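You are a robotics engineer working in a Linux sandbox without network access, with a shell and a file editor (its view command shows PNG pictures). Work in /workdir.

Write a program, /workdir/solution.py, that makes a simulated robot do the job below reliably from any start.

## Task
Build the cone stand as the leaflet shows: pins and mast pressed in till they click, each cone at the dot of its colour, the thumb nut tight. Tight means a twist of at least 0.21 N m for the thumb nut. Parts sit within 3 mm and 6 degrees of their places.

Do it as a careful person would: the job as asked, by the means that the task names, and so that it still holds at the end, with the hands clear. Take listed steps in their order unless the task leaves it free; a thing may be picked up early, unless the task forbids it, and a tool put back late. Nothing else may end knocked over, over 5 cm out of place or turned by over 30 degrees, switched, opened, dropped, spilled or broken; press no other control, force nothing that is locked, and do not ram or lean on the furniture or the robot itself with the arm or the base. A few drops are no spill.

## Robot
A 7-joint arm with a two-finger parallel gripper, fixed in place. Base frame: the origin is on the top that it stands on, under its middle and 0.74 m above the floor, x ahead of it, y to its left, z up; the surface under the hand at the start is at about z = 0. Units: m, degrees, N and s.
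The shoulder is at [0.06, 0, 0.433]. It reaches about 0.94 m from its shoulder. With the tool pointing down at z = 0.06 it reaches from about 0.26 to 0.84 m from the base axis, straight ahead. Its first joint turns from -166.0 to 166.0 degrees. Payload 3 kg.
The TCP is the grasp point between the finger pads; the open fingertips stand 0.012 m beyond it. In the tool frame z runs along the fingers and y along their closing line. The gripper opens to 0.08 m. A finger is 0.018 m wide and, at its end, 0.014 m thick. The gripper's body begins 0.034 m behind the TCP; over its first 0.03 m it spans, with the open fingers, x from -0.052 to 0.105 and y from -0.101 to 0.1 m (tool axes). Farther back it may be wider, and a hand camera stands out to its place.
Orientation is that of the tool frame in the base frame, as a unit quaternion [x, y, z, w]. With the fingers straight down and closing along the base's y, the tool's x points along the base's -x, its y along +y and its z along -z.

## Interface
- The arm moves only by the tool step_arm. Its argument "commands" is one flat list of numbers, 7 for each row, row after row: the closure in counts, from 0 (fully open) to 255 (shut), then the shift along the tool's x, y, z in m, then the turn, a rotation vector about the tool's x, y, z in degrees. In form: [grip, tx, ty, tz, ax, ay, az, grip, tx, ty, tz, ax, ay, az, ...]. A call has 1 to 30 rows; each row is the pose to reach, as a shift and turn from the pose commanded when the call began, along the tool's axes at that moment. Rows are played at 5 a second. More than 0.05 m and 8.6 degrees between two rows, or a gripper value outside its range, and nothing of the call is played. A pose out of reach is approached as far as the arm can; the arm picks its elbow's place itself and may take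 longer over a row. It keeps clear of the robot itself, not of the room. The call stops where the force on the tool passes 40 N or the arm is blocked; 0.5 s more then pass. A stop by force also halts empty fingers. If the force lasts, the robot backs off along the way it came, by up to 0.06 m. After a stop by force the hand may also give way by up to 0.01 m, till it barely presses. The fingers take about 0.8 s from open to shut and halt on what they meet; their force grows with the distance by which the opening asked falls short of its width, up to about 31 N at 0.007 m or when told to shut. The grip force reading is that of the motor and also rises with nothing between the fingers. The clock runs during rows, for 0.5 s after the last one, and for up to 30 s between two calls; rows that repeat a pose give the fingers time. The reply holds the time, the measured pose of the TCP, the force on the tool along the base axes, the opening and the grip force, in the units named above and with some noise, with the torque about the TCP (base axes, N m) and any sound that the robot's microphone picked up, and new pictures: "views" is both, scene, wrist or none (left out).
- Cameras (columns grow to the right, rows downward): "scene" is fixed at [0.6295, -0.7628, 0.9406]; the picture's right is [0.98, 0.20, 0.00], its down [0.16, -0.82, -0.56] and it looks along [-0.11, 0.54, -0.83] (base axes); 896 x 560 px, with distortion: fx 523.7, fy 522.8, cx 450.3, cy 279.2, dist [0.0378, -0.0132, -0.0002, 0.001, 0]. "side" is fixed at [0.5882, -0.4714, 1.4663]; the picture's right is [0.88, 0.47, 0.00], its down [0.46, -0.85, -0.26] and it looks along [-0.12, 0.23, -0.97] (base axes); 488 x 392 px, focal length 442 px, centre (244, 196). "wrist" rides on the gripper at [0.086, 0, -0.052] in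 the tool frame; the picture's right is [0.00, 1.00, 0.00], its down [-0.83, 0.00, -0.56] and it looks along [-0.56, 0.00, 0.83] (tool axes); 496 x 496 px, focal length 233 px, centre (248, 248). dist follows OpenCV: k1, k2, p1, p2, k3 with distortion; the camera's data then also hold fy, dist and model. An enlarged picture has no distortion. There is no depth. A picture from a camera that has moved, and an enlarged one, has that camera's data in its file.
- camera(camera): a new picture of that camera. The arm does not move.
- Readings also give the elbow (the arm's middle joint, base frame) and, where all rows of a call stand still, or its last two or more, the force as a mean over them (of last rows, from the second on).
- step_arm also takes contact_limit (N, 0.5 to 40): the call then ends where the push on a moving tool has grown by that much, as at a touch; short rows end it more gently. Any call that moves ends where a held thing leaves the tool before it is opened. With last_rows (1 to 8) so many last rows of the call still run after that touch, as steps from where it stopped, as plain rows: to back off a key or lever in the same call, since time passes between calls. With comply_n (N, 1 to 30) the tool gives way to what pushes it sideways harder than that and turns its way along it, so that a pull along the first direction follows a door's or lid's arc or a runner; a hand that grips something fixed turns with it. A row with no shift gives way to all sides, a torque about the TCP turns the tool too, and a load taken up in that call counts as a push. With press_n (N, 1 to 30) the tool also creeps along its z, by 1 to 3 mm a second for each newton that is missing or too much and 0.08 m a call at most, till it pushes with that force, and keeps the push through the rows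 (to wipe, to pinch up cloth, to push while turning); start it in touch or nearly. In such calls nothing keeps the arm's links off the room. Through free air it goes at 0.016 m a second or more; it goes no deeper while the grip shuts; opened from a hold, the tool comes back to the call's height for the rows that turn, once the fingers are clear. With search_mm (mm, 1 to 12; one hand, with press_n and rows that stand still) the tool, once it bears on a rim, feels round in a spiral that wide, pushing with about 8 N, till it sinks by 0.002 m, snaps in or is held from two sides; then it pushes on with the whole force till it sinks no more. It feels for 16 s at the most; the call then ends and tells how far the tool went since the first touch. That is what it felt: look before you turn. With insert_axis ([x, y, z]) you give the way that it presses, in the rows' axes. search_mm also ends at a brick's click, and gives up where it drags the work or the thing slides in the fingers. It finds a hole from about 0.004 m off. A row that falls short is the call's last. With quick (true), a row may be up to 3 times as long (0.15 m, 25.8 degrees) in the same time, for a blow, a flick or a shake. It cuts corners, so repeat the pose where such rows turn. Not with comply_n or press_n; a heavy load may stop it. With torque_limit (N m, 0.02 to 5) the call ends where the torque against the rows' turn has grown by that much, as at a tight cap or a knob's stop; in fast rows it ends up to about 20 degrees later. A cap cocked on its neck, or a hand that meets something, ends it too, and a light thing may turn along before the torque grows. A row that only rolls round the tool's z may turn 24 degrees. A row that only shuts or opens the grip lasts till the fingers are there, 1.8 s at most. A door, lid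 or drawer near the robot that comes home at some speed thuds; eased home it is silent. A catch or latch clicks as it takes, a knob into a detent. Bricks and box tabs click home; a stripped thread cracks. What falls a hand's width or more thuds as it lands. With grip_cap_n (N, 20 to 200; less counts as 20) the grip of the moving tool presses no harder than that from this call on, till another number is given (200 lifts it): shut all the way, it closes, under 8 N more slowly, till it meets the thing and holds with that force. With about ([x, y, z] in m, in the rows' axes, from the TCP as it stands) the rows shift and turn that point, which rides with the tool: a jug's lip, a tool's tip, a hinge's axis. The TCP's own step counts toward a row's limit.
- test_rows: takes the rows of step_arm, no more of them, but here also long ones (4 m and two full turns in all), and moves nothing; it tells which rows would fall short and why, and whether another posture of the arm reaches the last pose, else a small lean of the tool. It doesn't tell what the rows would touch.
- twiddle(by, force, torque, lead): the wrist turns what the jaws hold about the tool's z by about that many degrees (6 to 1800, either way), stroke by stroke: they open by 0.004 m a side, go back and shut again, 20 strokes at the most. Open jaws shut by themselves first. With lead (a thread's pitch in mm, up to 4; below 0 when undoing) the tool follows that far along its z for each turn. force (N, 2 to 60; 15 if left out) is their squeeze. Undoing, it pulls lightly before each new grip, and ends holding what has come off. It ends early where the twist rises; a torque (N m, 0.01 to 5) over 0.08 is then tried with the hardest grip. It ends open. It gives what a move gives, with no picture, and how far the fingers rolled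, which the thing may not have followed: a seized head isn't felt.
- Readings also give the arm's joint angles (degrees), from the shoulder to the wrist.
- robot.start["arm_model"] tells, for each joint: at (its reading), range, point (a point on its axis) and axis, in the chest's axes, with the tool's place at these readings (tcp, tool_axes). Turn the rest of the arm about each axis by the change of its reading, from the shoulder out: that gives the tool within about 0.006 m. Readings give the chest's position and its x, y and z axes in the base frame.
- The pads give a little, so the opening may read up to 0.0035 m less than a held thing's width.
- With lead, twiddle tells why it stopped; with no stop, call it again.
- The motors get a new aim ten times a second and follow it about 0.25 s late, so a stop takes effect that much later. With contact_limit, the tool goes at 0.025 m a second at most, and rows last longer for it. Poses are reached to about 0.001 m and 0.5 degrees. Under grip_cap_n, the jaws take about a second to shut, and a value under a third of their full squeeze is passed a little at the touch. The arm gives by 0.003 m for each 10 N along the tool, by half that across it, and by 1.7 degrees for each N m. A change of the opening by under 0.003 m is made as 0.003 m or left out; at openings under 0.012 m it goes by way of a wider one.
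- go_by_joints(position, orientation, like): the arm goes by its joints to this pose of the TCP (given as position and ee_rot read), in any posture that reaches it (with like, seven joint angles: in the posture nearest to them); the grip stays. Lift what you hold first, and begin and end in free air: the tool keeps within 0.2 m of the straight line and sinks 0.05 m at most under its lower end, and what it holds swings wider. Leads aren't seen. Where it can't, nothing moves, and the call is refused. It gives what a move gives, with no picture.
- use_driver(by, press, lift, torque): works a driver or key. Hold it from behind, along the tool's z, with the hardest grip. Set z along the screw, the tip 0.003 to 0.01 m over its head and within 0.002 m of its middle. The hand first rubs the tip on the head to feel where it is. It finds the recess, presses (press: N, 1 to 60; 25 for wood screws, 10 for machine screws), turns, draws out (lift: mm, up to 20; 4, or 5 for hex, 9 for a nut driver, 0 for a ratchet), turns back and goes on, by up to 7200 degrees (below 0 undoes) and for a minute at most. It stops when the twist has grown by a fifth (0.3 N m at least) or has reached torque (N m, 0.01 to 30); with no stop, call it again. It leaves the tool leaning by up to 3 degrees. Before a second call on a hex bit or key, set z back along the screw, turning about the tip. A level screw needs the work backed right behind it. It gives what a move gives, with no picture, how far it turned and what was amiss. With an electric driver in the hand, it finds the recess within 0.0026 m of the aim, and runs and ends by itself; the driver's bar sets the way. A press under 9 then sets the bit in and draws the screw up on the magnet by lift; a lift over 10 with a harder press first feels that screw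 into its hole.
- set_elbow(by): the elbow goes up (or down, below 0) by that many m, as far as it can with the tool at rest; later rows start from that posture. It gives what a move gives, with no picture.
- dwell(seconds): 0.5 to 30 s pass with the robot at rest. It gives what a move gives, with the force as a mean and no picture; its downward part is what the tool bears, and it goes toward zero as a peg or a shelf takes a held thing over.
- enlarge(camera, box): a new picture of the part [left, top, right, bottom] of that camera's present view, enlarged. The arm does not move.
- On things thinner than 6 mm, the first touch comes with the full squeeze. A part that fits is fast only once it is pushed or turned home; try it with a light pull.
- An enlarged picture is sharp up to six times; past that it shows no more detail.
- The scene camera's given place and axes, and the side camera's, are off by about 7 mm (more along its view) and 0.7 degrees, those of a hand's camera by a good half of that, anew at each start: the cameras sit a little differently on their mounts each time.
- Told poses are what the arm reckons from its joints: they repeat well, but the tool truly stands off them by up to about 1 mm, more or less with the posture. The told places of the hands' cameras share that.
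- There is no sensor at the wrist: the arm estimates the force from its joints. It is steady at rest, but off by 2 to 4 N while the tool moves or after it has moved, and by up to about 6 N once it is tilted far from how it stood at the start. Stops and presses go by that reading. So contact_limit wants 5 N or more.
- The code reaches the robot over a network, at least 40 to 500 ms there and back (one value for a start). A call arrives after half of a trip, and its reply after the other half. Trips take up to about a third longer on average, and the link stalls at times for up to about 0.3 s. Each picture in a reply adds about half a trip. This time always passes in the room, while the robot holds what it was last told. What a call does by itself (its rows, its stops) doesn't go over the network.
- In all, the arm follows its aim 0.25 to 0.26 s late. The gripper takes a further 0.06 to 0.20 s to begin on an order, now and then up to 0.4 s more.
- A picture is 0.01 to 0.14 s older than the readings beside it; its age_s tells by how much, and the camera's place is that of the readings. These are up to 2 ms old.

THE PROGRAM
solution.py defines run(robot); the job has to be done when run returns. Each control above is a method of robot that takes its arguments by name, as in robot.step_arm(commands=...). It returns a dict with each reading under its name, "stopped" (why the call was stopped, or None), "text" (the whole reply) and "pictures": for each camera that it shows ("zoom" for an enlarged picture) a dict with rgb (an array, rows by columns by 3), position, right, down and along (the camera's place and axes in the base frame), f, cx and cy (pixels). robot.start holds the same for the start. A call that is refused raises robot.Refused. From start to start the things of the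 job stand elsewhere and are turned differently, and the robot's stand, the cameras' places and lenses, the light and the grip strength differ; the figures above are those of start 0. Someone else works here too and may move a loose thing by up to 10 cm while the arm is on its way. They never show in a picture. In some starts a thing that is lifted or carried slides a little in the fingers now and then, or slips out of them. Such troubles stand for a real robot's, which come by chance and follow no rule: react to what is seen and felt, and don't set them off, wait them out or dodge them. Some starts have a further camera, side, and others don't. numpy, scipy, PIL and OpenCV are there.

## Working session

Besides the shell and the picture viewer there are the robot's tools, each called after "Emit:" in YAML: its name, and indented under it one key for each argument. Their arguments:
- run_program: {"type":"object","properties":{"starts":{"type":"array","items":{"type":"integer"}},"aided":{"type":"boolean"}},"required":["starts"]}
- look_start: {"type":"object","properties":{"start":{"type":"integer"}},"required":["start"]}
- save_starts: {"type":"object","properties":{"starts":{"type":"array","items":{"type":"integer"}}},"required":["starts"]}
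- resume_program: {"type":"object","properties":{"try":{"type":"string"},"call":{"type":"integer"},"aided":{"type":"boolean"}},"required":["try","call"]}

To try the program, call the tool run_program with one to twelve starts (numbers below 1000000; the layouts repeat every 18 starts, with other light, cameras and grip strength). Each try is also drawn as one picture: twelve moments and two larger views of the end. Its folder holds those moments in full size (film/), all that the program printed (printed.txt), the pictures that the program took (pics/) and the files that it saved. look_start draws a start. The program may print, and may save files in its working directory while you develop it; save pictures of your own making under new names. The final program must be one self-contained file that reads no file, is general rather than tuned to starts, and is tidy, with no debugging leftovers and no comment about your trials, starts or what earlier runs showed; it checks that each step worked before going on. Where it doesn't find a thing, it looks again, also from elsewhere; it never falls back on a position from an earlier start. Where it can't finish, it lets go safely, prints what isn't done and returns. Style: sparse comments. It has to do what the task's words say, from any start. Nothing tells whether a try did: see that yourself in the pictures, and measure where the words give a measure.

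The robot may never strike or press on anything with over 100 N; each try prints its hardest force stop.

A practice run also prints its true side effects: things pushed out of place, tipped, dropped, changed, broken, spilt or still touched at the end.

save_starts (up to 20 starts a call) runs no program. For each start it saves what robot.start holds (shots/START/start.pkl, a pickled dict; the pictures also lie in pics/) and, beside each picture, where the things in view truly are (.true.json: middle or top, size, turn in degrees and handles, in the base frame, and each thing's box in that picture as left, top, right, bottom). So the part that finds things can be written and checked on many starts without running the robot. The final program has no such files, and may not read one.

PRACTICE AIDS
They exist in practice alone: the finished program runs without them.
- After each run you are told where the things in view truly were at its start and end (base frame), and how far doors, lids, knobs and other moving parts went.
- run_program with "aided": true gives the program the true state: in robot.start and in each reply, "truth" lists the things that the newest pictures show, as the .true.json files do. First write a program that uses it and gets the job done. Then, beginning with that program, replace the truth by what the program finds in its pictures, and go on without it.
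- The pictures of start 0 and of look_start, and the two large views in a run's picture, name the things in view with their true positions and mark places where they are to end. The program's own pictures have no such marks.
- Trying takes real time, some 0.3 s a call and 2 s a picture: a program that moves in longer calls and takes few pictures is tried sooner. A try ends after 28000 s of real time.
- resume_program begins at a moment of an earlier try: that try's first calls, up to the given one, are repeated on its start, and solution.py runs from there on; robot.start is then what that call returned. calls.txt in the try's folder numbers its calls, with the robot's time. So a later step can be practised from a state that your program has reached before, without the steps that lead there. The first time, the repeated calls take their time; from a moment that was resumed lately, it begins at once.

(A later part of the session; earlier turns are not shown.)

```bash
cd /workdir && ls dev src && wc -l src/*.py && cat dev/build.sh && ls tries 2>/dev/null | tail -20; ls
```

```text
run 012 (22,26,28,29,32,33,34,35 aided, full flow v1): 32,33 complete; 4 killed in survey; 26 go_by_joints refused; 29 no route; pins sometimes 1-2mm high after snap
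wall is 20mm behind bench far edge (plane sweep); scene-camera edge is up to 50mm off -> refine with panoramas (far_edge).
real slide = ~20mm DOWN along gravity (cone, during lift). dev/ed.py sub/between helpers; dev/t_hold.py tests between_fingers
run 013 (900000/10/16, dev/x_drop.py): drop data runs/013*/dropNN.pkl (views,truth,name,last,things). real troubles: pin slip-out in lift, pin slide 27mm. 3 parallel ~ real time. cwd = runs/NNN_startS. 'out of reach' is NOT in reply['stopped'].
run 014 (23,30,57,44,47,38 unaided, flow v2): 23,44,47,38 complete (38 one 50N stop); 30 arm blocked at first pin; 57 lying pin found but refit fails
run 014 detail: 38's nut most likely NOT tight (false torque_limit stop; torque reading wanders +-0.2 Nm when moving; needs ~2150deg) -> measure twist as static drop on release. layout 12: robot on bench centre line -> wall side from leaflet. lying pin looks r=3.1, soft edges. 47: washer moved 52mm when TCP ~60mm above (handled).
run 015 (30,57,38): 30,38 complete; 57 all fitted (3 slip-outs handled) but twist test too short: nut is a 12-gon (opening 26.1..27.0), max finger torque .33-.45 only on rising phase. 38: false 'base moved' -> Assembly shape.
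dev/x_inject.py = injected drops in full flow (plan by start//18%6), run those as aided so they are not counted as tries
run 016 (injected drops 108,127,148,168,187,207): 127,187 complete; failures = 'no grip fits' for fallen seat/nut/pins; guide 'does not stay still'
strip test: no crack at full grip 38N (0.6Nm); weak grip 25N still gives .31-.41. real slip-outs in ~50% of starts, mostly in lift
src now has rest_stances/lay_down, sweeps, levelled, weak-fit LIKELY; dev/t_fall.py (planner Monte-Carlo for fallen parts), dev/t_map.py
run 017 (injected 217,236,256,276,297,319): only 319 complete; real mid-carry slips common. seat lying: 'hand did not get to it'; no room for cone 236, pin 256, seat on plate 297; 'no place to look from' after sweep
dev:
_all.py
build.sh
ed.py
found_0.pkl
found_1.pkl
found_10.pkl
found_11.pkl
found_12.pkl
found_13.pkl
found_14.pkl
found_15.pkl
found_16.pkl
found_17.pkl
found_2.pkl
found_3.pkl
found_4.pkl
found_5.pkl
found_6.pkl
found_7.pkl
found_8.pkl
found_9.pkl
geo.py
l.sh
lay.py
lib.py
mont.py
src_before_017
t_drop.py
t_fall.py
t_find.py
t_follow.py
t_hold.py
t_map.py
t_mem.py
t_plan.py
t_rand.py
tri.py
x_drop.py
x_exp1.py
x_exp2.py
x_geo.py
x_inject.py
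x_log.py
x_survey.py

src:
00_head.py
10_kin.py
20_view.py
30_shape.py
40_parts.py
45_find.py
50_arm.py
60_bench.py
70_plan.py
80_job.py
   111 src/00_head.py
   205 src/10_kin.py
   131 src/20_view.py
   219 src/30_shape.py
   137 src/40_parts.py
   275 src/45_find.py
   215 src/50_arm.py
   251 src/60_bench.py
   303 src/70_plan.py
   369 src/80_job.py
  2216 total
#!/bin/bash
cd /workdir; cat src/*.py "$@" > solution.py; python -m py_compile solution.py; wc -l solution.py; date
__pycache__
dev
pics
runs
shots
solution.py
src
start0
v
```

```bash
cd /workdir && cat src/00_head.py src/10_kin.py src/20_view.py src/30_shape.py
```

```text
"""Builds the cone stand: pins, seats, cones, mast, thread guide, washer, thumb nut."""
import copy
import itertools
from functools import partial

import cv2
import numpy as np
from scipy import ndimage
from scipy.optimize import least_squares
from scipy.spatial.transform import Rotation

MM = 0.001
X, Y, Z = np.eye(3)
DOWN = np.diag([-1.0, 1.0, -1.0])


class Trouble(Exception):
    """A step did not work out."""


# ---------------------------------------------------------------- geometry

def norm(v):
    return np.linalg.norm(v, axis=-1)


def unit(v):
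    v = np.asarray(v, float)
    return v / np.maximum(norm(v), 1e-12)[..., None]


def turn(axis, degrees):
    return Rotation.from_rotvec(np.multiply.outer(degrees, axis), degrees=True).as_matrix()


def heading(degrees):
    a = np.radians(degrees)
    return np.stack([np.cos(a), np.sin(a), 0 * a], -1)


def azimuth(v):
    return np.degrees(np.arctan2(v[..., 1], v[..., 0]))


def wrap(degrees, period=360):
    return (degrees + period / 2) % period - period / 2


def angle_between(a, b):
    return np.degrees(np.arctan2(norm(np.cross(a, b)), np.sum(a * b, -1)))


def frame(p=(0, 0, 0), rot=np.eye(3)):
    p, rot = np.asarray(p, float), np.asarray(rot, float)
    t = np.zeros(np.broadcast_shapes(p.shape[:-1], rot.shape[:-2]) + (4, 4))
    t[..., :3, :3], t[..., :3, 3], t[..., 3, 3] = rot, p, 1
    return t


def pos(t):
    return t[..., :3, 3]


def rot(t):
    return t[..., :3, :3]


def inv(t):
    return np.linalg.inv(t)


def apply(t, points):
    return np.asarray(points, float) @ rot(t).T + pos(t)


def shifted(t, by):
    return frame(pos(t) + by, rot(t))


def upright(x, y, z=0.0, yaw=0.0):
    return frame((x, y, z), turn(Z, yaw))


def yaw_of(t):
    return azimuth(t[..., :3, 0])


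def tilt_of(t):
    return angle_between(t[..., :3, 2], Z)


def rotvec(r):
    return Rotation.from_matrix(r).as_rotvec(degrees=True)


def twist(v):
    """The frame shifted by v[:3] in mm and turned by v[3:] in degrees."""
    v = np.asarray(v, float)
    return frame(v[..., :3] * MM, Rotation.from_rotvec(v[..., 3:], degrees=True).as_matrix())


def between(a, b, shares):
    shares = np.asarray(shares, float)
    return frame(pos(a) + shares[..., None] * (pos(b) - pos(a)),
                 rot(a) @ turn(rotvec(rot(a).T @ rot(b)), shares))


def swing(a, b):
    """The shortest rotation that takes direction a to direction b."""
    return turn(unit(np.cross(a, b)), angle_between(a, b))


# ---------------------------------------------------------------- the arm's kinematics and shape

SHOULDER = np.array([0.06, 0.0, 0.433])
LINKS = [(0.06, 0.433, 0), (0, 0, -90), (0, 0.316, 90), (0.0825, 0, 90),
         (-0.0825, 0.384, -90), (0, 0, 90), (0.088, 0, 90)]
FLANGE = frame((0, 0, 0.207), turn(Z, 135))
JOINT_SIGN = np.array([1, 1, 1, -1, 1, -1, 1])
JOINT_ZERO = np.array([0, 0, 0, 0, 0, 180, 45])
JOINT_LOW = np.array([-164, -99, -164, 27, -164, -33, -209])
JOINT_HIGH = np.array([164, 99, 164, 174, 164, 179, 119])
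LAST_JOINTS = np.arange(JOINT_LOW[6] + 4.0, JOINT_HIGH[6], 8)
CAMERA_MOUNT = frame((0.0862, -0.0008, -0.0511), turn(Y, -34.2) @ turn(Z, 90))

# Balls (x, y, z, radius in mm) that cover each link.
LINK_BALLS = {
    2: [(0, 0, -140, 60), (0, 0, -80, 60), (40, 20, -30, 60), (82, 55, 0, 57)],
    3: [(0, 0, 0, 58), (0, 0, 55, 57), (-45, 35, 25, 58), (-82, 90, 0, 58)],
    4: [(0, 0, -240, 57), (0, 20, -190, 55), (0, 65, -140, 38), (0, 85, -95, 34),
        (0, 90, -55, 40), (0, 80, 0, 54), (0, 35, 0, 56)],
    5: [(0, 0, 8, 54), (45, 5, 8, 54), (88, 40, 0, 50), (88, 0, 5, 52), (88, -35, 0, 48)],
    6: [(0, 0, 65, 47), (0, 0, 88, 47), (25, 50, 82, 26), (50, 25, 82, 26),
        (45, 68, 86, 21), (68, 45, 86, 21)],
}
PALM_BALLS = MM * np.array(
    [(x, y, -44, 10) for x in (-9, 9) for y in np.linspace(-91, 91, 19)]
    + [(0, y, -60, 22) for y in np.linspace(-82, 82, 11)]
    + [(0, y, -82, 26) for y in np.linspace(-80, 80, 9)]
    + [(0, y, -104, 30) for y in np.linspace(-76, 76, 7)]
    + [(x, y, z, 10) for x in (-13, 13) for y in (-93, 93) for z in (-60, -76, -92)]
    + [(0, 88, -125, 18)]
    + [(-42, y, z, 13) for y in (-9, 9) for z in (-60, -81)]
    + [(94, 0, -64, 22), (70, 0, -77, 12), (54, 0, -85, 12), (38, 0, -92, 12)])


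def finger_balls(opening):
    one = [(-3, 7, 4, 7), (3, 7, 4, 7), (-3, 7, -4, 7), (3, 7, -4, 7),
           (0, 13, -16, 10), (0, 16, -28, 11)]
    return MM * np.array([(x, side * (y + opening / 2 / MM), z, r)
                          for side in (-1, 1) for x, y, z, r in one])


def link_frames(joints):
    """Frames of the seven links and the tool, for any array of joint readings."""
    angles = np.radians(np.asarray(joints, float) * JOINT_SIGN + JOINT_ZERO)
    t, frames = np.eye(4), []
    for i, (a, d, alpha) in enumerate(LINKS):
        c, s = np.cos(angles[..., i]), np.sin(angles[..., i])
        spin = np.zeros(c.shape + (4, 4)) + frame((0, 0, d))
        spin[..., 0, 0], spin[..., 0, 1], spin[..., 1, 0], spin[..., 1, 1] = c, -s, s, c
        t = t @ frame((a, 0, 0), turn(X, alpha)) @ spin
        frames.append(t)
    return frames + [t @ FLANGE]


def postures(tool, last):
    """Both wrist branches that reach the tool poses with the given last joint; NaN if none."""
    shape = np.broadcast_shapes(tool.shape[:-2], np.shape(last))
    t7 = np.broadcast_to(tool @ inv(FLANGE), shape + (4, 4)).reshape(-1, 4, 4)
    q7 = np.broadcast_to(last, shape).ravel() + JOINT_ZERO[6]
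    r6 = rot(t7) @ turn(Z, -q7) @ turn(X, -90)
    v = np.einsum('nij,ni->nj', r6, SHOULDER - pos(t7) + 0.088 * r6[:, :, 0])
    upper, fore = np.hypot(0.0825, 0.316), np.hypot(0.0825, 0.384)
    cosine = (upper ** 2 + fore ** 2 - np.sum(v * v, 1)) / (2 * upper * fore)
    q4 = (np.arccos(np.clip(cosine, -1, 1)) - np.pi
          - np.arctan2(0.0825, 0.316) - np.arctan2(0.0825, 0.384))
    dx = 0.0825 - 0.0825 * np.cos(q4) - 0.316 * np.sin(q4)
    dy = 0.0825 * np.sin(q4) - 0.316 * np.cos(q4) - 0.384
    sine = v[:, 2] / dx
    first = np.arcsin(np.clip(sine, -1, 1))
    found = []
    for q5 in (first, np.where(first > 0, np.pi, -np.pi) - first):
        q6 = np.arctan2(dy, dx * np.cos(q5)) - np.arctan2(v[:, 1], v[:, 0])
        d4, d5, d6 = np.degrees([q4, q5, q6])
        r3 = (r6 @ turn(Z, -d6) @ turn(X, -90) @ turn(Z, -d5) @ turn(X, 90)
              @ turn(Z, -d4) @ turn(X, -90))
        side = np.where(r3[:, 2, 0] <= 0, 1, -1)
        q1 = np.arctan2(side * r3[:, 1, 2], side * r3[:, 0, 2])
        q2 = side * np.arccos(np.clip(r3[:, 2, 2], -1, 1))
        q3 = np.arctan2(side * r3[:, 2, 1], -side * r3[:, 2, 0])
        q = np.stack([*np.degrees([q1, q2, q3]), d4, d5, (d6 + 60) % 360 - 60, q7], -1)
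        q = (q - JOINT_ZERO) * JOINT_SIGN
        q[(abs(cosine) > 1) | (abs(sine) > 1) | (joint_room(q) < 0)] = np.nan
        found.append(q.reshape(shape + (7,)))
    return np.stack(found, -2)


def joint_room(joints):
    return np.minimum(joints - JOINT_LOW, JOINT_HIGH - joints).min(-1)


def awkwardness(joints):
    room = np.minimum(joints - JOINT_LOW, JOINT_HIGH - joints)
    near_limit = np.clip(1 - room / [25, 20, 25, 12, 25, 20, 30], 0, 1) ** 2
    cost = (joints[..., 2] / 45) ** 2 + (joints[..., 4] / 110) ** 2 + 4 * near_limit.sum(-1)
    return np.nan_to_num(cost, nan=np.inf)


def easy_posture(tools):
    """The least awkward posture for each tool pose, and its awkwardness."""
    tools = np.asarray(tools).reshape(-1, 4, 4)
    last, rows = LAST_JOINTS, np.arange(len(tools))
    for span in (7, 1, 0):
        found = postures(tools[:, None], last).reshape(len(tools), -1, 7)
        best = found[rows, awkwardness(found).argmin(1)]
        last = np.nan_to_num(best[:, 6:]) + np.linspace(-span, span, 9)
    return best, awkwardness(best)


def follow(joints, tools, rounds=5):
    """The postures that the arm glides into on its way to nearby poses; NaN where it can't."""
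    q = np.nan_to_num(joints)
    for _ in range(rounds):
        frames = link_frames(q)
        miss = np.concatenate([pos(tools) - pos(frames[7]), 0.3 * np.radians(
            rotvec(rot(tools) @ np.swapaxes(rot(frames[7]), 1, 2)))], 1)
        jac = np.stack([np.concatenate([np.cross(f[:, :3, 2], pos(frames[7]) - pos(f)),
                                        0.3 * f[:, :3, 2]], 1) for f in frames[:7]], 2) * JOINT_SIGN
        back = np.swapaxes(jac, 1, 2)
        step = back @ np.linalg.solve(jac @ back + 1e-4 * np.eye(6), miss[..., None])
        q = np.clip(q + np.clip(np.degrees(step[..., 0]), -20, 20), JOINT_LOW + 1, JOINT_HIGH - 1)
    q[(norm(miss) > MM) | np.isnan(joints).any(1)] = np.nan
    return q


def placed_balls(frames, balls):
    centres = balls[:, :3] @ np.swapaxes(rot(frames), -1, -2) + pos(frames)[..., None, :]
    return centres, balls[:, 3]


def arm_balls(joints):
    frames = link_frames(joints)
    parts = [placed_balls(frames[i], MM * np.array(b)) for i, b in LINK_BALLS.items()]
    return np.concatenate([c for c, _ in parts], -2), np.concatenate([r for _, r in parts])


class Solid:
    """A box, or a cylinder round its z, that the robot has to keep off."""

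    def __init__(self, pose, half, is_round=False):
        self.pose, self.half, self.is_round = pose, np.asarray(half, float), is_round

    def moved(self, pose):
        return Solid(pose @ self.pose, self.half, self.is_round)

    def corners(self):
        around = heading(np.arange(0, 360, 30)) if self.is_round else np.sign(heading([45, 135, 225, 315]))
        return apply(self.pose, np.vstack([around - Z, around + Z]) * self.half)

    @property
    def top(self):
        return self.corners()[:, 2].max()

    def points(self):
        """Points all over it, about a centimetre apart."""
        x, y, z = (np.linspace(-1, 1, int(half / (6 * MM)) + 2) for half in self.half)
        around = heading(np.arange(0, 360, 30))[:, :2] if self.is_round else itertools.product(x, y)
        return apply(self.pose, np.array([(*xy, up) for xy in around for up in z]) * self.half)

    def distance(self, points):
        d = abs((points - pos(self.pose)) @ rot(self.pose))
        if self.is_round:
            d = [np.hypot(d[..., 0], d[..., 1]) - self.half[0], d[..., 2] - self.half[2]]
        else:
            d = [d[..., i] - self.half[i] for i in range(3)]
        outside = np.sqrt(sum(np.maximum(e, 0) ** 2 for e in d))
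        return outside + np.minimum(np.maximum.reduce(d), 0)


def box(x0, x1, y0, y1, z0, z1):
    low, high = MM * np.array([x0, y0, z0]), MM * np.array([x1, y1, z1])
    return Solid(frame((low + high) / 2), (high - low) / 2)


def post(radius, z0, z1, x=0, y=0):
    return Solid(frame(MM * np.array([x, y, (z0 + z1) / 2])),
                 MM * np.array([radius, radius, (z1 - z0) / 2]), True)


def hand_outline(opening):
    """What the hand's own camera sees of the fingers and the palm."""
    y = opening / 2 / MM
    finger = [box(-9, 9, y + 1, y + 14, -8, 11), box(-10, 10, y + 3, y + 18, -16, -8),
              box(-10, 10, y + 3, y + 27, -36, -16)]
    return (finger + [solid.moved(frame(rot=turn(Z, 180))) for solid in finger]
            + [box(-20, 20, -101, 101, -62, -34)])


TOP = box(-2000, 2000, -2000, 2000, -100, 0)
ROBOT_STAND = [box(-205, 152, -132, 222, 72, 101), post(45, 100, 1500, -155, 180),
               post(115, 0, 75)]
ROBOT_TRUNK = [post(90, 100, 240, 50), post(125, 240, 500, 60)]


def gaps(centres, radii, solids, reach=0.06):
    """For each set of balls, its least distance to the solids, up to reach."""
    least = np.full(len(centres), reach)
    middle = centres.mean(1)
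    size = (norm(centres - middle[:, None]) + radii).max(1)
    for solid in solids:
        near = solid.distance(middle) - size < least
        if near.any():
            least[near] = np.minimum(least[near], (solid.distance(centres[near]) - radii).min(1))
    return least

# ---------------------------------------------------------------- pictures

WOOD = np.log([150.0, 120.0, 84.0])
# Ranges of redness, yellowness and lightness.
COLOURS = {
    'wood': [(0.12, 0.38), (0.22, 0.62), (-1.3, 9)],
    'pale': [(-0.07, 0.09), (-0.05, 0.17), (-0.75, 9)],
    'black': [(-0.2, 0.1), (-0.25, 0.14), (-9, -0.4)],
    'yellow': [(0.1, 0.4), (0.85, 9), (-1.2, 9)],
    'green': [(-9, -0.45), (0.2, 9), (-1.8, 9)],
    'red': [(0.75, 9), (-0.6, 0.25), (-1.6, 9)],
    'blue': [(-9, -0.1), (-9, -0.4), (-1.6, 9)],
    'orange': [(0.4, 1.0), (0.35, 9), (-1.2, 9)],
    'brass': [(0.05, 0.42), (0.62, 9), (-1.8, 9)],
}


class View:
    """A picture with its camera. Colours are balanced by the gain of that camera."""

    def __init__(self, picture, correction=np.eye(4), gain=np.zeros(3), hand=()):
        self.f, self.centre = picture['f'], np.array([picture['cx'], picture['cy']]) - 0.5
        self.rgb = np.asarray(picture['rgb'], np.uint8)
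        if picture.get('dist') is not None:
            ideal = np.array([[self.f, 0, self.centre[0]], [0, self.f, self.centre[1]], [0, 0, 1]])
            real = ideal.copy()
            real[1, 1] = picture.get('fy', self.f)
            self.rgb = cv2.undistort(self.rgb, real, np.array(picture['dist'], float), None, ideal)
        self.size = np.array(self.rgb.shape[1::-1])
        axes = np.array([picture[k] for k in ('right', 'down', 'along')], float).T
        self.told = frame(picture['position'], Rotation.from_matrix(axes).as_matrix())
        self.pose, self.gain = self.told @ correction, gain
        self.hand = self.covered(hand)

    @property
    def eye(self):
        return pos(self.pose)

    def depth(self, points):
        return (points - self.eye) @ self.pose[:3, 2]

    def project(self, points):
        local = (points - self.eye) @ rot(self.pose)
        return self.centre + self.f * local[..., :2] / np.maximum(local[..., 2:], 1e-4)

    def rays(self, pixels):
        flat = (np.asarray(pixels, float) - self.centre) / self.f
        return unit(flat @ rot(self.pose)[:, :2].T + self.pose[:3, 2])

    def sees(self, points, margin=0):
        pixels = self.project(points)
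        within = np.all((pixels >= margin) & (pixels <= self.size - 1 - margin), -1)
        return within & ~lookup(self.hand, pixels)

    def covered(self, solids):
        mask = np.zeros(self.rgb.shape[:2], np.uint8)
        for corners in (solid.corners() for solid in solids):
            if self.depth(corners).min() > 5 * MM:
                hull = cv2.convexHull(self.project(corners).astype(np.int32))
                cv2.fillConvexPoly(mask, hull, 1)
        return cv2.dilate(mask, np.ones((7, 7))) > 0

    def window(self, pixels, margin):
        """The part of the picture round the pixels, and its top left corner."""
        pixels = pixels.reshape(-1, 2)
        low = np.clip(pixels.min(0) - margin, 0, self.size - 16).astype(int)
        high = np.clip(pixels.max(0) + margin + 1, low + 16, self.size).astype(int)
        return self.rgb[low[1]:high[1], low[0]:high[0]], low

    def smoothed(self, rgb, blur=1.0):
        smooth = cv2.GaussianBlur(rgb.astype(np.float32), (0, 0), blur)
        return smooth * np.exp(self.gain).astype(np.float32) + 2

    def balance(self):
        """The gain that gives the bench its usual colour."""
        logs = np.log(self.smoothed(self.rgb)[::4, ::4])
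        rays = self.rays(4 * np.stack(np.indices(logs.shape[:2])[::-1], -1))
        near = norm(self.eye - rays * self.eye[2] / np.minimum(rays[..., 2:], -1e-3)) < 1
        red, yellow, light = tones(logs)
        warmth, lit = red + yellow, light > -1.2
        wood = near & lit & (warmth > min(np.percentile(warmth[lit], 10), 0.1) + 0.33)
        return WOOD - np.median(logs[wood], 0) + self.gain if wood.any() else self.gain

    def coloured(self, colour):
        """How much each pixel looks like that colour. Steel mirrors the bench, so it is told
        by its sharp upright edges."""
        smooth = self.smoothed(self.rgb)
        if colour != 'steel':
            limits = zip(tones(np.log(smooth)), COLOURS[colour])
            return np.all([(low < tone) & (tone < high) for tone, (low, high) in limits], 0)
        up = rot(self.pose)[2]
        x, y = (np.float32(self.f * up[i] - (np.arange(self.size[i]) - self.centre[i]) * up[2])
                for i in (0, 1))
        return cv2.dilate(edginess(crispness(smooth), np.arctan2(x, -y[:, None])), np.ones((5, 5)))


def tones(logs):
    """Redness, yellowness and lightness; the last is zero for the bench's wood."""
    r, g, b = np.moveaxis(logs, -1, 0)
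    return r - g, g - b, np.maximum(np.maximum(r, g), b) - float(WOOD[0])


def vivid(smooth):
    roots = np.sqrt(smooth)
    return 2 * roots - 1.2 * roots.mean(-1, keepdims=True)


def crispness(smooth):
    """Products of the slopes of a picture's fine detail."""
    products = 0
    for plane in cv2.split(vivid(smooth)):
        detail = plane - 0.9 * cv2.GaussianBlur(plane, (0, 0), 2.5)
        gx, gy = (cv2.Sobel(detail, cv2.CV_32F, *order, scale=0.25) for order in ((1, 0), (0, 1)))
        products += cv2.merge([gx * gx, gx * gy, gy * gy])
    return cv2.split(cv2.GaussianBlur(products, (0, 0), 0.8))


def edginess(products, normal):
    """From 0 to 1, for edges whose normal has that angle in radians."""
    xx, xy, yy = products
    twice = np.float32(2 * normal)
    energy = np.maximum(np.cos(twice) * (xx - yy) + 2 * np.sin(twice) * xy - 0.5 * (xx + yy), 0)
    return energy / (energy + 0.012)


def lookup(image, pixels):
    cols = np.clip(np.rint(pixels[..., 0]), 0, image.shape[1] - 1).astype(int)
    rows = np.clip(np.rint(pixels[..., 1]), 0, image.shape[0] - 1).astype(int)
    return image[rows, cols]



# ---------------------------------------------------------------- shapes and their fit to pictures

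class Shape:
    """The edges of a thing and the convex lumps that hide them, built up in mm."""

    def __init__(self, spacing=1.5):
        self.spacing, self.edges, self.flanks, self.lumps = spacing, np.zeros((0, 13)), [], []

    def edge(self, points, tangents, face_a, face_b, crisp):
        columns = np.broadcast_arrays(MM * points, tangents, unit(face_a), unit(face_b))
        self.edges = np.vstack([self.edges, np.column_stack([*columns, [crisp] * len(points)])])
        return self

    def line(self, a, b, face_a=Z, face_b=Z, crisp=True):
        a, b = np.array([a, b], float)
        count = int(np.clip(norm(b - a) / self.spacing, 8, 60))
        return self.edge(np.linspace(a, b, count + 2)[1:-1], unit(b - a), face_a, face_b, crisp)

    def square(self, half, z, y=0, face=Z):
        corners = np.sqrt(2) * half * heading(np.arange(45, 406, 90)) + (0, y, z)
        for a, b in zip(corners, corners[1:]):
            self.line(a, b, face, face)
        return self

    def ring(self, radius, z, x=0, y=0, faces=((0, 1), (0, 1)), crisp=True):
        out = heading(np.linspace(0, 360, int(np.clip(6 * radius / self.spacing, 28, 72)), False))
        return self.edge(radius * out + (x, y, z), np.cross(Z, out),
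                         *[side * out + up * Z for side, up in faces], crisp)

    def block(self, x0, x1, y0, y1, z0, z1, foot=True):
        limits = np.array([[x0, x1], [y0, y1], [z0, z1]], float)
        for axis, one, two in itertools.product(range(3), (0, 1), (0, 1)):
            j, k = (axis + 1) % 3, (axis + 2) % 3
            ends = limits.T.copy()
            ends[:, j], ends[:, k] = limits[j, one], limits[k, two]
            if foot or ends[1, 2] > z0:
                self.line(*ends, np.eye(3)[j] * (2 * one - 1), np.eye(3)[k] * (2 * two - 1), axis != 2)
        self.lumps.append((np.vstack([-np.eye(3), np.eye(3)]), MM * (limits * (-1, 1)).T.ravel()))
        return self

    def lathe(self, profile, crisp=(), x=0, y=0, foot=True):
        """A turned body from (radius, height) pairs; crisp lists the corners that always show."""
        profile = np.array(profile, float)
        faces = [(0, -1)] + [(dz, -dr) for dr, dz in unit(np.diff(profile, axis=0))] + [(0, 1)]
        out, middle = heading(np.arange(0, 360, 15)), MM * np.array([x, y, 0])
        for i in range(0 if foot else 1, len(profile)):
            self.ring(*profile[i], x, y, faces[i:i + 2], i in crisp)
        for (r0, z0), (r1, z1) in zip(MM * profile, MM * profile[1:]):
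            slope = (r0 - r1) / (z1 - z0)
            self.flanks.append((middle, r0, z0, z1, slope))
            self.lumps.append((np.vstack([out + slope * Z, Z, -Z]),
                               np.append(out @ middle + 0.99 * r0 + slope * z0, (z1, -z0))))
        return self

    def outline(self, eye):
        """The points and directions of the edges that show from the eye."""
        points, tangents, face_a, face_b, crisp = np.split(self.edges, (3, 6, 9, 12), 1)
        a, b = (np.sum(face * unit(eye - points), 1) > 0.02 for face in (face_a, face_b))
        shows = np.where(crisp[:, 0] > 0, a | b, a ^ b)
        points, tangents = [points[shows]], [tangents[shows]]
        for middle, r0, z0, z1, slope in self.flanks:
            offset = eye - middle
            cosine = (r0 - slope * (offset[2] - z0)) / max(np.hypot(*offset[:2]), 1e-9)
            length = (z1 - z0) / MM
            count = min(max(length / self.spacing, 8), length / 1.5, 50)
            count = int(count * norm(unit(offset - z1 * Z)[:2]))
            if abs(cosine) < 1 and count:
                rise = np.linspace(0, z1 - z0, count + 2)[1:-1, None]
                for out in heading(azimuth(offset) + np.degrees(np.arccos(cosine)) * np.array([-1, 1])):
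                    points.append(middle + (r0 - slope * rise) * out + (z0 + rise) * Z)
                    tangents.append(np.tile(unit(Z - slope * out), (count, 1)))
        points, tangents = np.vstack(points), np.vstack(tangents)
        shows = abs(np.sum(tangents * unit(eye - points), 1)) < 0.97
        starts = points + 2.5 * MM * unit(eye - points)
        for normals, offsets in self.lumps:
            closing = (eye - starts) @ normals.T + 1e-12
            meets = (offsets - 0.1 * MM - starts @ normals.T) / closing
            enters = np.where(closing < 0, meets, 0).max(1)
            shows &= np.maximum(enters, 0) >= np.where(closing > 0, meets, 1).min(1)
        return points[shows], tangents[shows]


def unhidden(points, eye, solids):
    clear = np.ones(len(points), bool)
    if solids and len(points):
        steps = np.linspace(0.004, min(0.4, 0.8 * norm(eye - points).min()), 60)
        rays = points[:, None] + unit(eye - points)[:, None] * steps[:, None]
        clear = gaps(rays, np.zeros(len(steps)), solids, 2 * MM) > MM
    return clear


def showing(shape, pose, view, hiding=(), margin=3):
    """The shape's edges, in its own frame, that this view can see."""
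    points, tangents = shape.outline(apply(inv(pose), view.eye))
    seen = view.sees(apply(pose, points), margin)
    seen[seen] = unhidden(apply(pose, points[seen]), view.eye, hiding)
    return points[seen], tangents[seen]


def across(view, pose, points, tangents):
    pixels = view.project(apply(pose, points))
    along = unit(view.project(apply(pose, points + 1e-4 * tangents)) - pixels)
    return pixels, along[:, ::-1] * (1, -1)


def contrast(view, pixels, normals, reach):
    """How sharply the colour steps at each whole offset up to reach along the normals."""
    rgb, corner = view.window(pixels, reach + 10)
    patch, offsets = vivid(view.smoothed(rgb, 0.8)), np.arange(-reach - 4, reach + 5)[:, None]
    strip = 0
    for side in (-2, -1, 0, 1, 2):
        at = (pixels + side * normals[:, ::-1] * (1, -1))[:, None] + offsets * normals[:, None]
        strip += cv2.remap(patch, (at - corner).astype(np.float32), None,
                           cv2.INTER_LINEAR, borderMode=cv2.BORDER_REPLICATE) / 5
    slope = strip[:, 2:] - strip[:, :-2]
    return norm(slope[:, 3:-3]), norm(slope[:, 6:] + slope[:, :-6]) / 2


def presence(sharp, broad):
    step = np.maximum(sharp - broad, 0) ** 2
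    return step / (step + 0.25 ** 2)


def nearest_edges(view, pixels, normals, reaches):
    reach = int(np.ceil(reaches.max()))
    sharp, broad = contrast(view, pixels, normals, reach + 1)
    offsets = np.arange(-reach, reach + 1)
    away = abs(offsets) / reaches[:, None]
    before, here, after = sharp[:, :-2], sharp[:, 1:-1], sharp[:, 2:]
    strength = presence(sharp, broad)[:, 1:-1] * ((here >= before) & (here > after) & (away <= 1))
    at = np.arange(len(pixels)), np.argmax(strength * here ** 0.3 / (1 + 2 * away ** 2), 1)
    fine = 0.5 * (after[at] - before[at]) / np.maximum(2 * here[at] - before[at] - after[at], 1e-6)
    return offsets[at[1]] + np.clip(fine, -0.5, 0.5), strength[at]


def agreement(shape, poses, view, hiding=(), tolerance=1.0, samples=160):
    """For poses that lie near each other, the share of the shape's edges that the view shows."""
    middle = poses[len(poses) // 2]
    points, tangents = showing(shape, middle, view, hiding)
    if len(points) < 12:
        return np.zeros(len(poses))
    pick = np.linspace(0, len(points) - 1, min(samples, len(points))).astype(int)
    points, tangents = points[pick], tangents[pick]
    pixels = view.project(points @ np.swapaxes(rot(poses), 1, 2) + pos(poses)[:, None])
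    rgb, corner = view.window(pixels, 8 + tolerance)
    products = crispness(view.smoothed(rgb))
    bins = np.rint(azimuth(across(view, middle, points, tangents)[1]) / 15).astype(int) % 12
    spread = np.ones((2 * int(tolerance) + 1,) * 2, np.uint8)
    total = np.zeros(len(poses))
    for k in np.unique(bins):
        response = cv2.dilate(edginess(products, np.radians(15 * k)), spread)
        total += lookup(response, pixels[:, bins == k] - corner).sum(1)
    return total / len(points)


def search(shape, pose, views, ranges, pivot=None, hiding=()):
    """The best of a grid of poses; ranges gives (span, step) for each freedom that is searched."""
    pivot = frame(pos(pose)) if pivot is None else pivot
    axes = [np.arange(-round(ranges[i][0] / ranges[i][1]), round(ranges[i][0] / ranges[i][1]) + 1)
            * ranges[i][1] if i in ranges else [0] for i in range(6)]
    poses = pivot @ twist(np.stack(np.meshgrid(*axes), -1).reshape(-1, 6)) @ inv(pivot) @ pose
    step = MM * max(ranges[i][1] for i in ranges if i < 3)
    scores = sum(agreement(shape, poses, view, hiding,
                           0.4 * step * view.f / max(view.depth(pos(pose)), 0.05)) for view in views)
    return poses[scores.argmax()]


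def fit(shape, pose, views, slack, pivot=None, hiding=(), reaches=(8, 5, 3, 2)):
    """Draws the shape onto the edges in the views. Slack is how far (mm, degrees) each freedom
    may plausibly be off. Returns the pose and the share of its edges that were found."""
    pivot = frame(pos(pose)) if pivot is None else pivot
    slack, first, state, score = np.array(slack, float), pose, np.zeros(6), 0.0

    def posed(v):
        return pivot @ twist(v * slack) @ inv(pivot) @ first

    for reach in reaches:
        matches = [m for m in (match(shape, pose, view, reach, hiding) for view in views) if m]
        if not matches:
            return first, 0.0
        strength = np.concatenate([m.strength for m in matches])
        nudges = 1e-2 / np.maximum(slack, 1e-2)
        for _ in range(2):
            errors = np.array([np.concatenate([m.errors(t) for m in matches])
                               for t in posed(state + np.vstack([np.zeros(6), np.diag(nudges)]))])
            jac, step = (errors[1:] - errors[0]).T / nudges, np.zeros(6)
            for _ in range(4):
                weights = strength / (1 + ((errors[0] + jac @ step) / (0.35 * reach)) ** 2) ** 2
                weights = weights * 60 / max(strength.sum(), 30)
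                step = -np.linalg.solve(jac.T @ (weights[:, None] * jac) + np.eye(6),
                                        jac.T @ (weights * errors[0]) + state)
            state = state + step
        pose = posed(state)
        score = float(np.mean(strength * np.exp(-((errors[0] + jac @ step) / 1.5) ** 4)))
    return pose, score


class Match:
    """Points of a shape's edges and the lines in a view on which they were found."""

    def __init__(self, view, points, found, normals, strength):
        self.view, self.points, self.found = view, points, found
        self.normals, self.strength = normals, strength

    def errors(self, pose):
        return np.sum((self.view.project(apply(pose, self.points)) - self.found) * self.normals, 1)


def match(shape, pose, view, reach, hiding=()):
    points, tangents = showing(shape, pose, view, hiding)
    if len(points) < 12:
        return None
    pixels, normals = across(view, pose, points, tangents)
    depths = view.depth(apply(pose, points))
    reaches = np.maximum(np.rint(reach * depths.min() / depths), 2)
    offsets, strength = nearest_edges(view, pixels, normals, reaches)
    return Match(view, points, pixels + offsets[:, None] * normals, normals, strength)
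```

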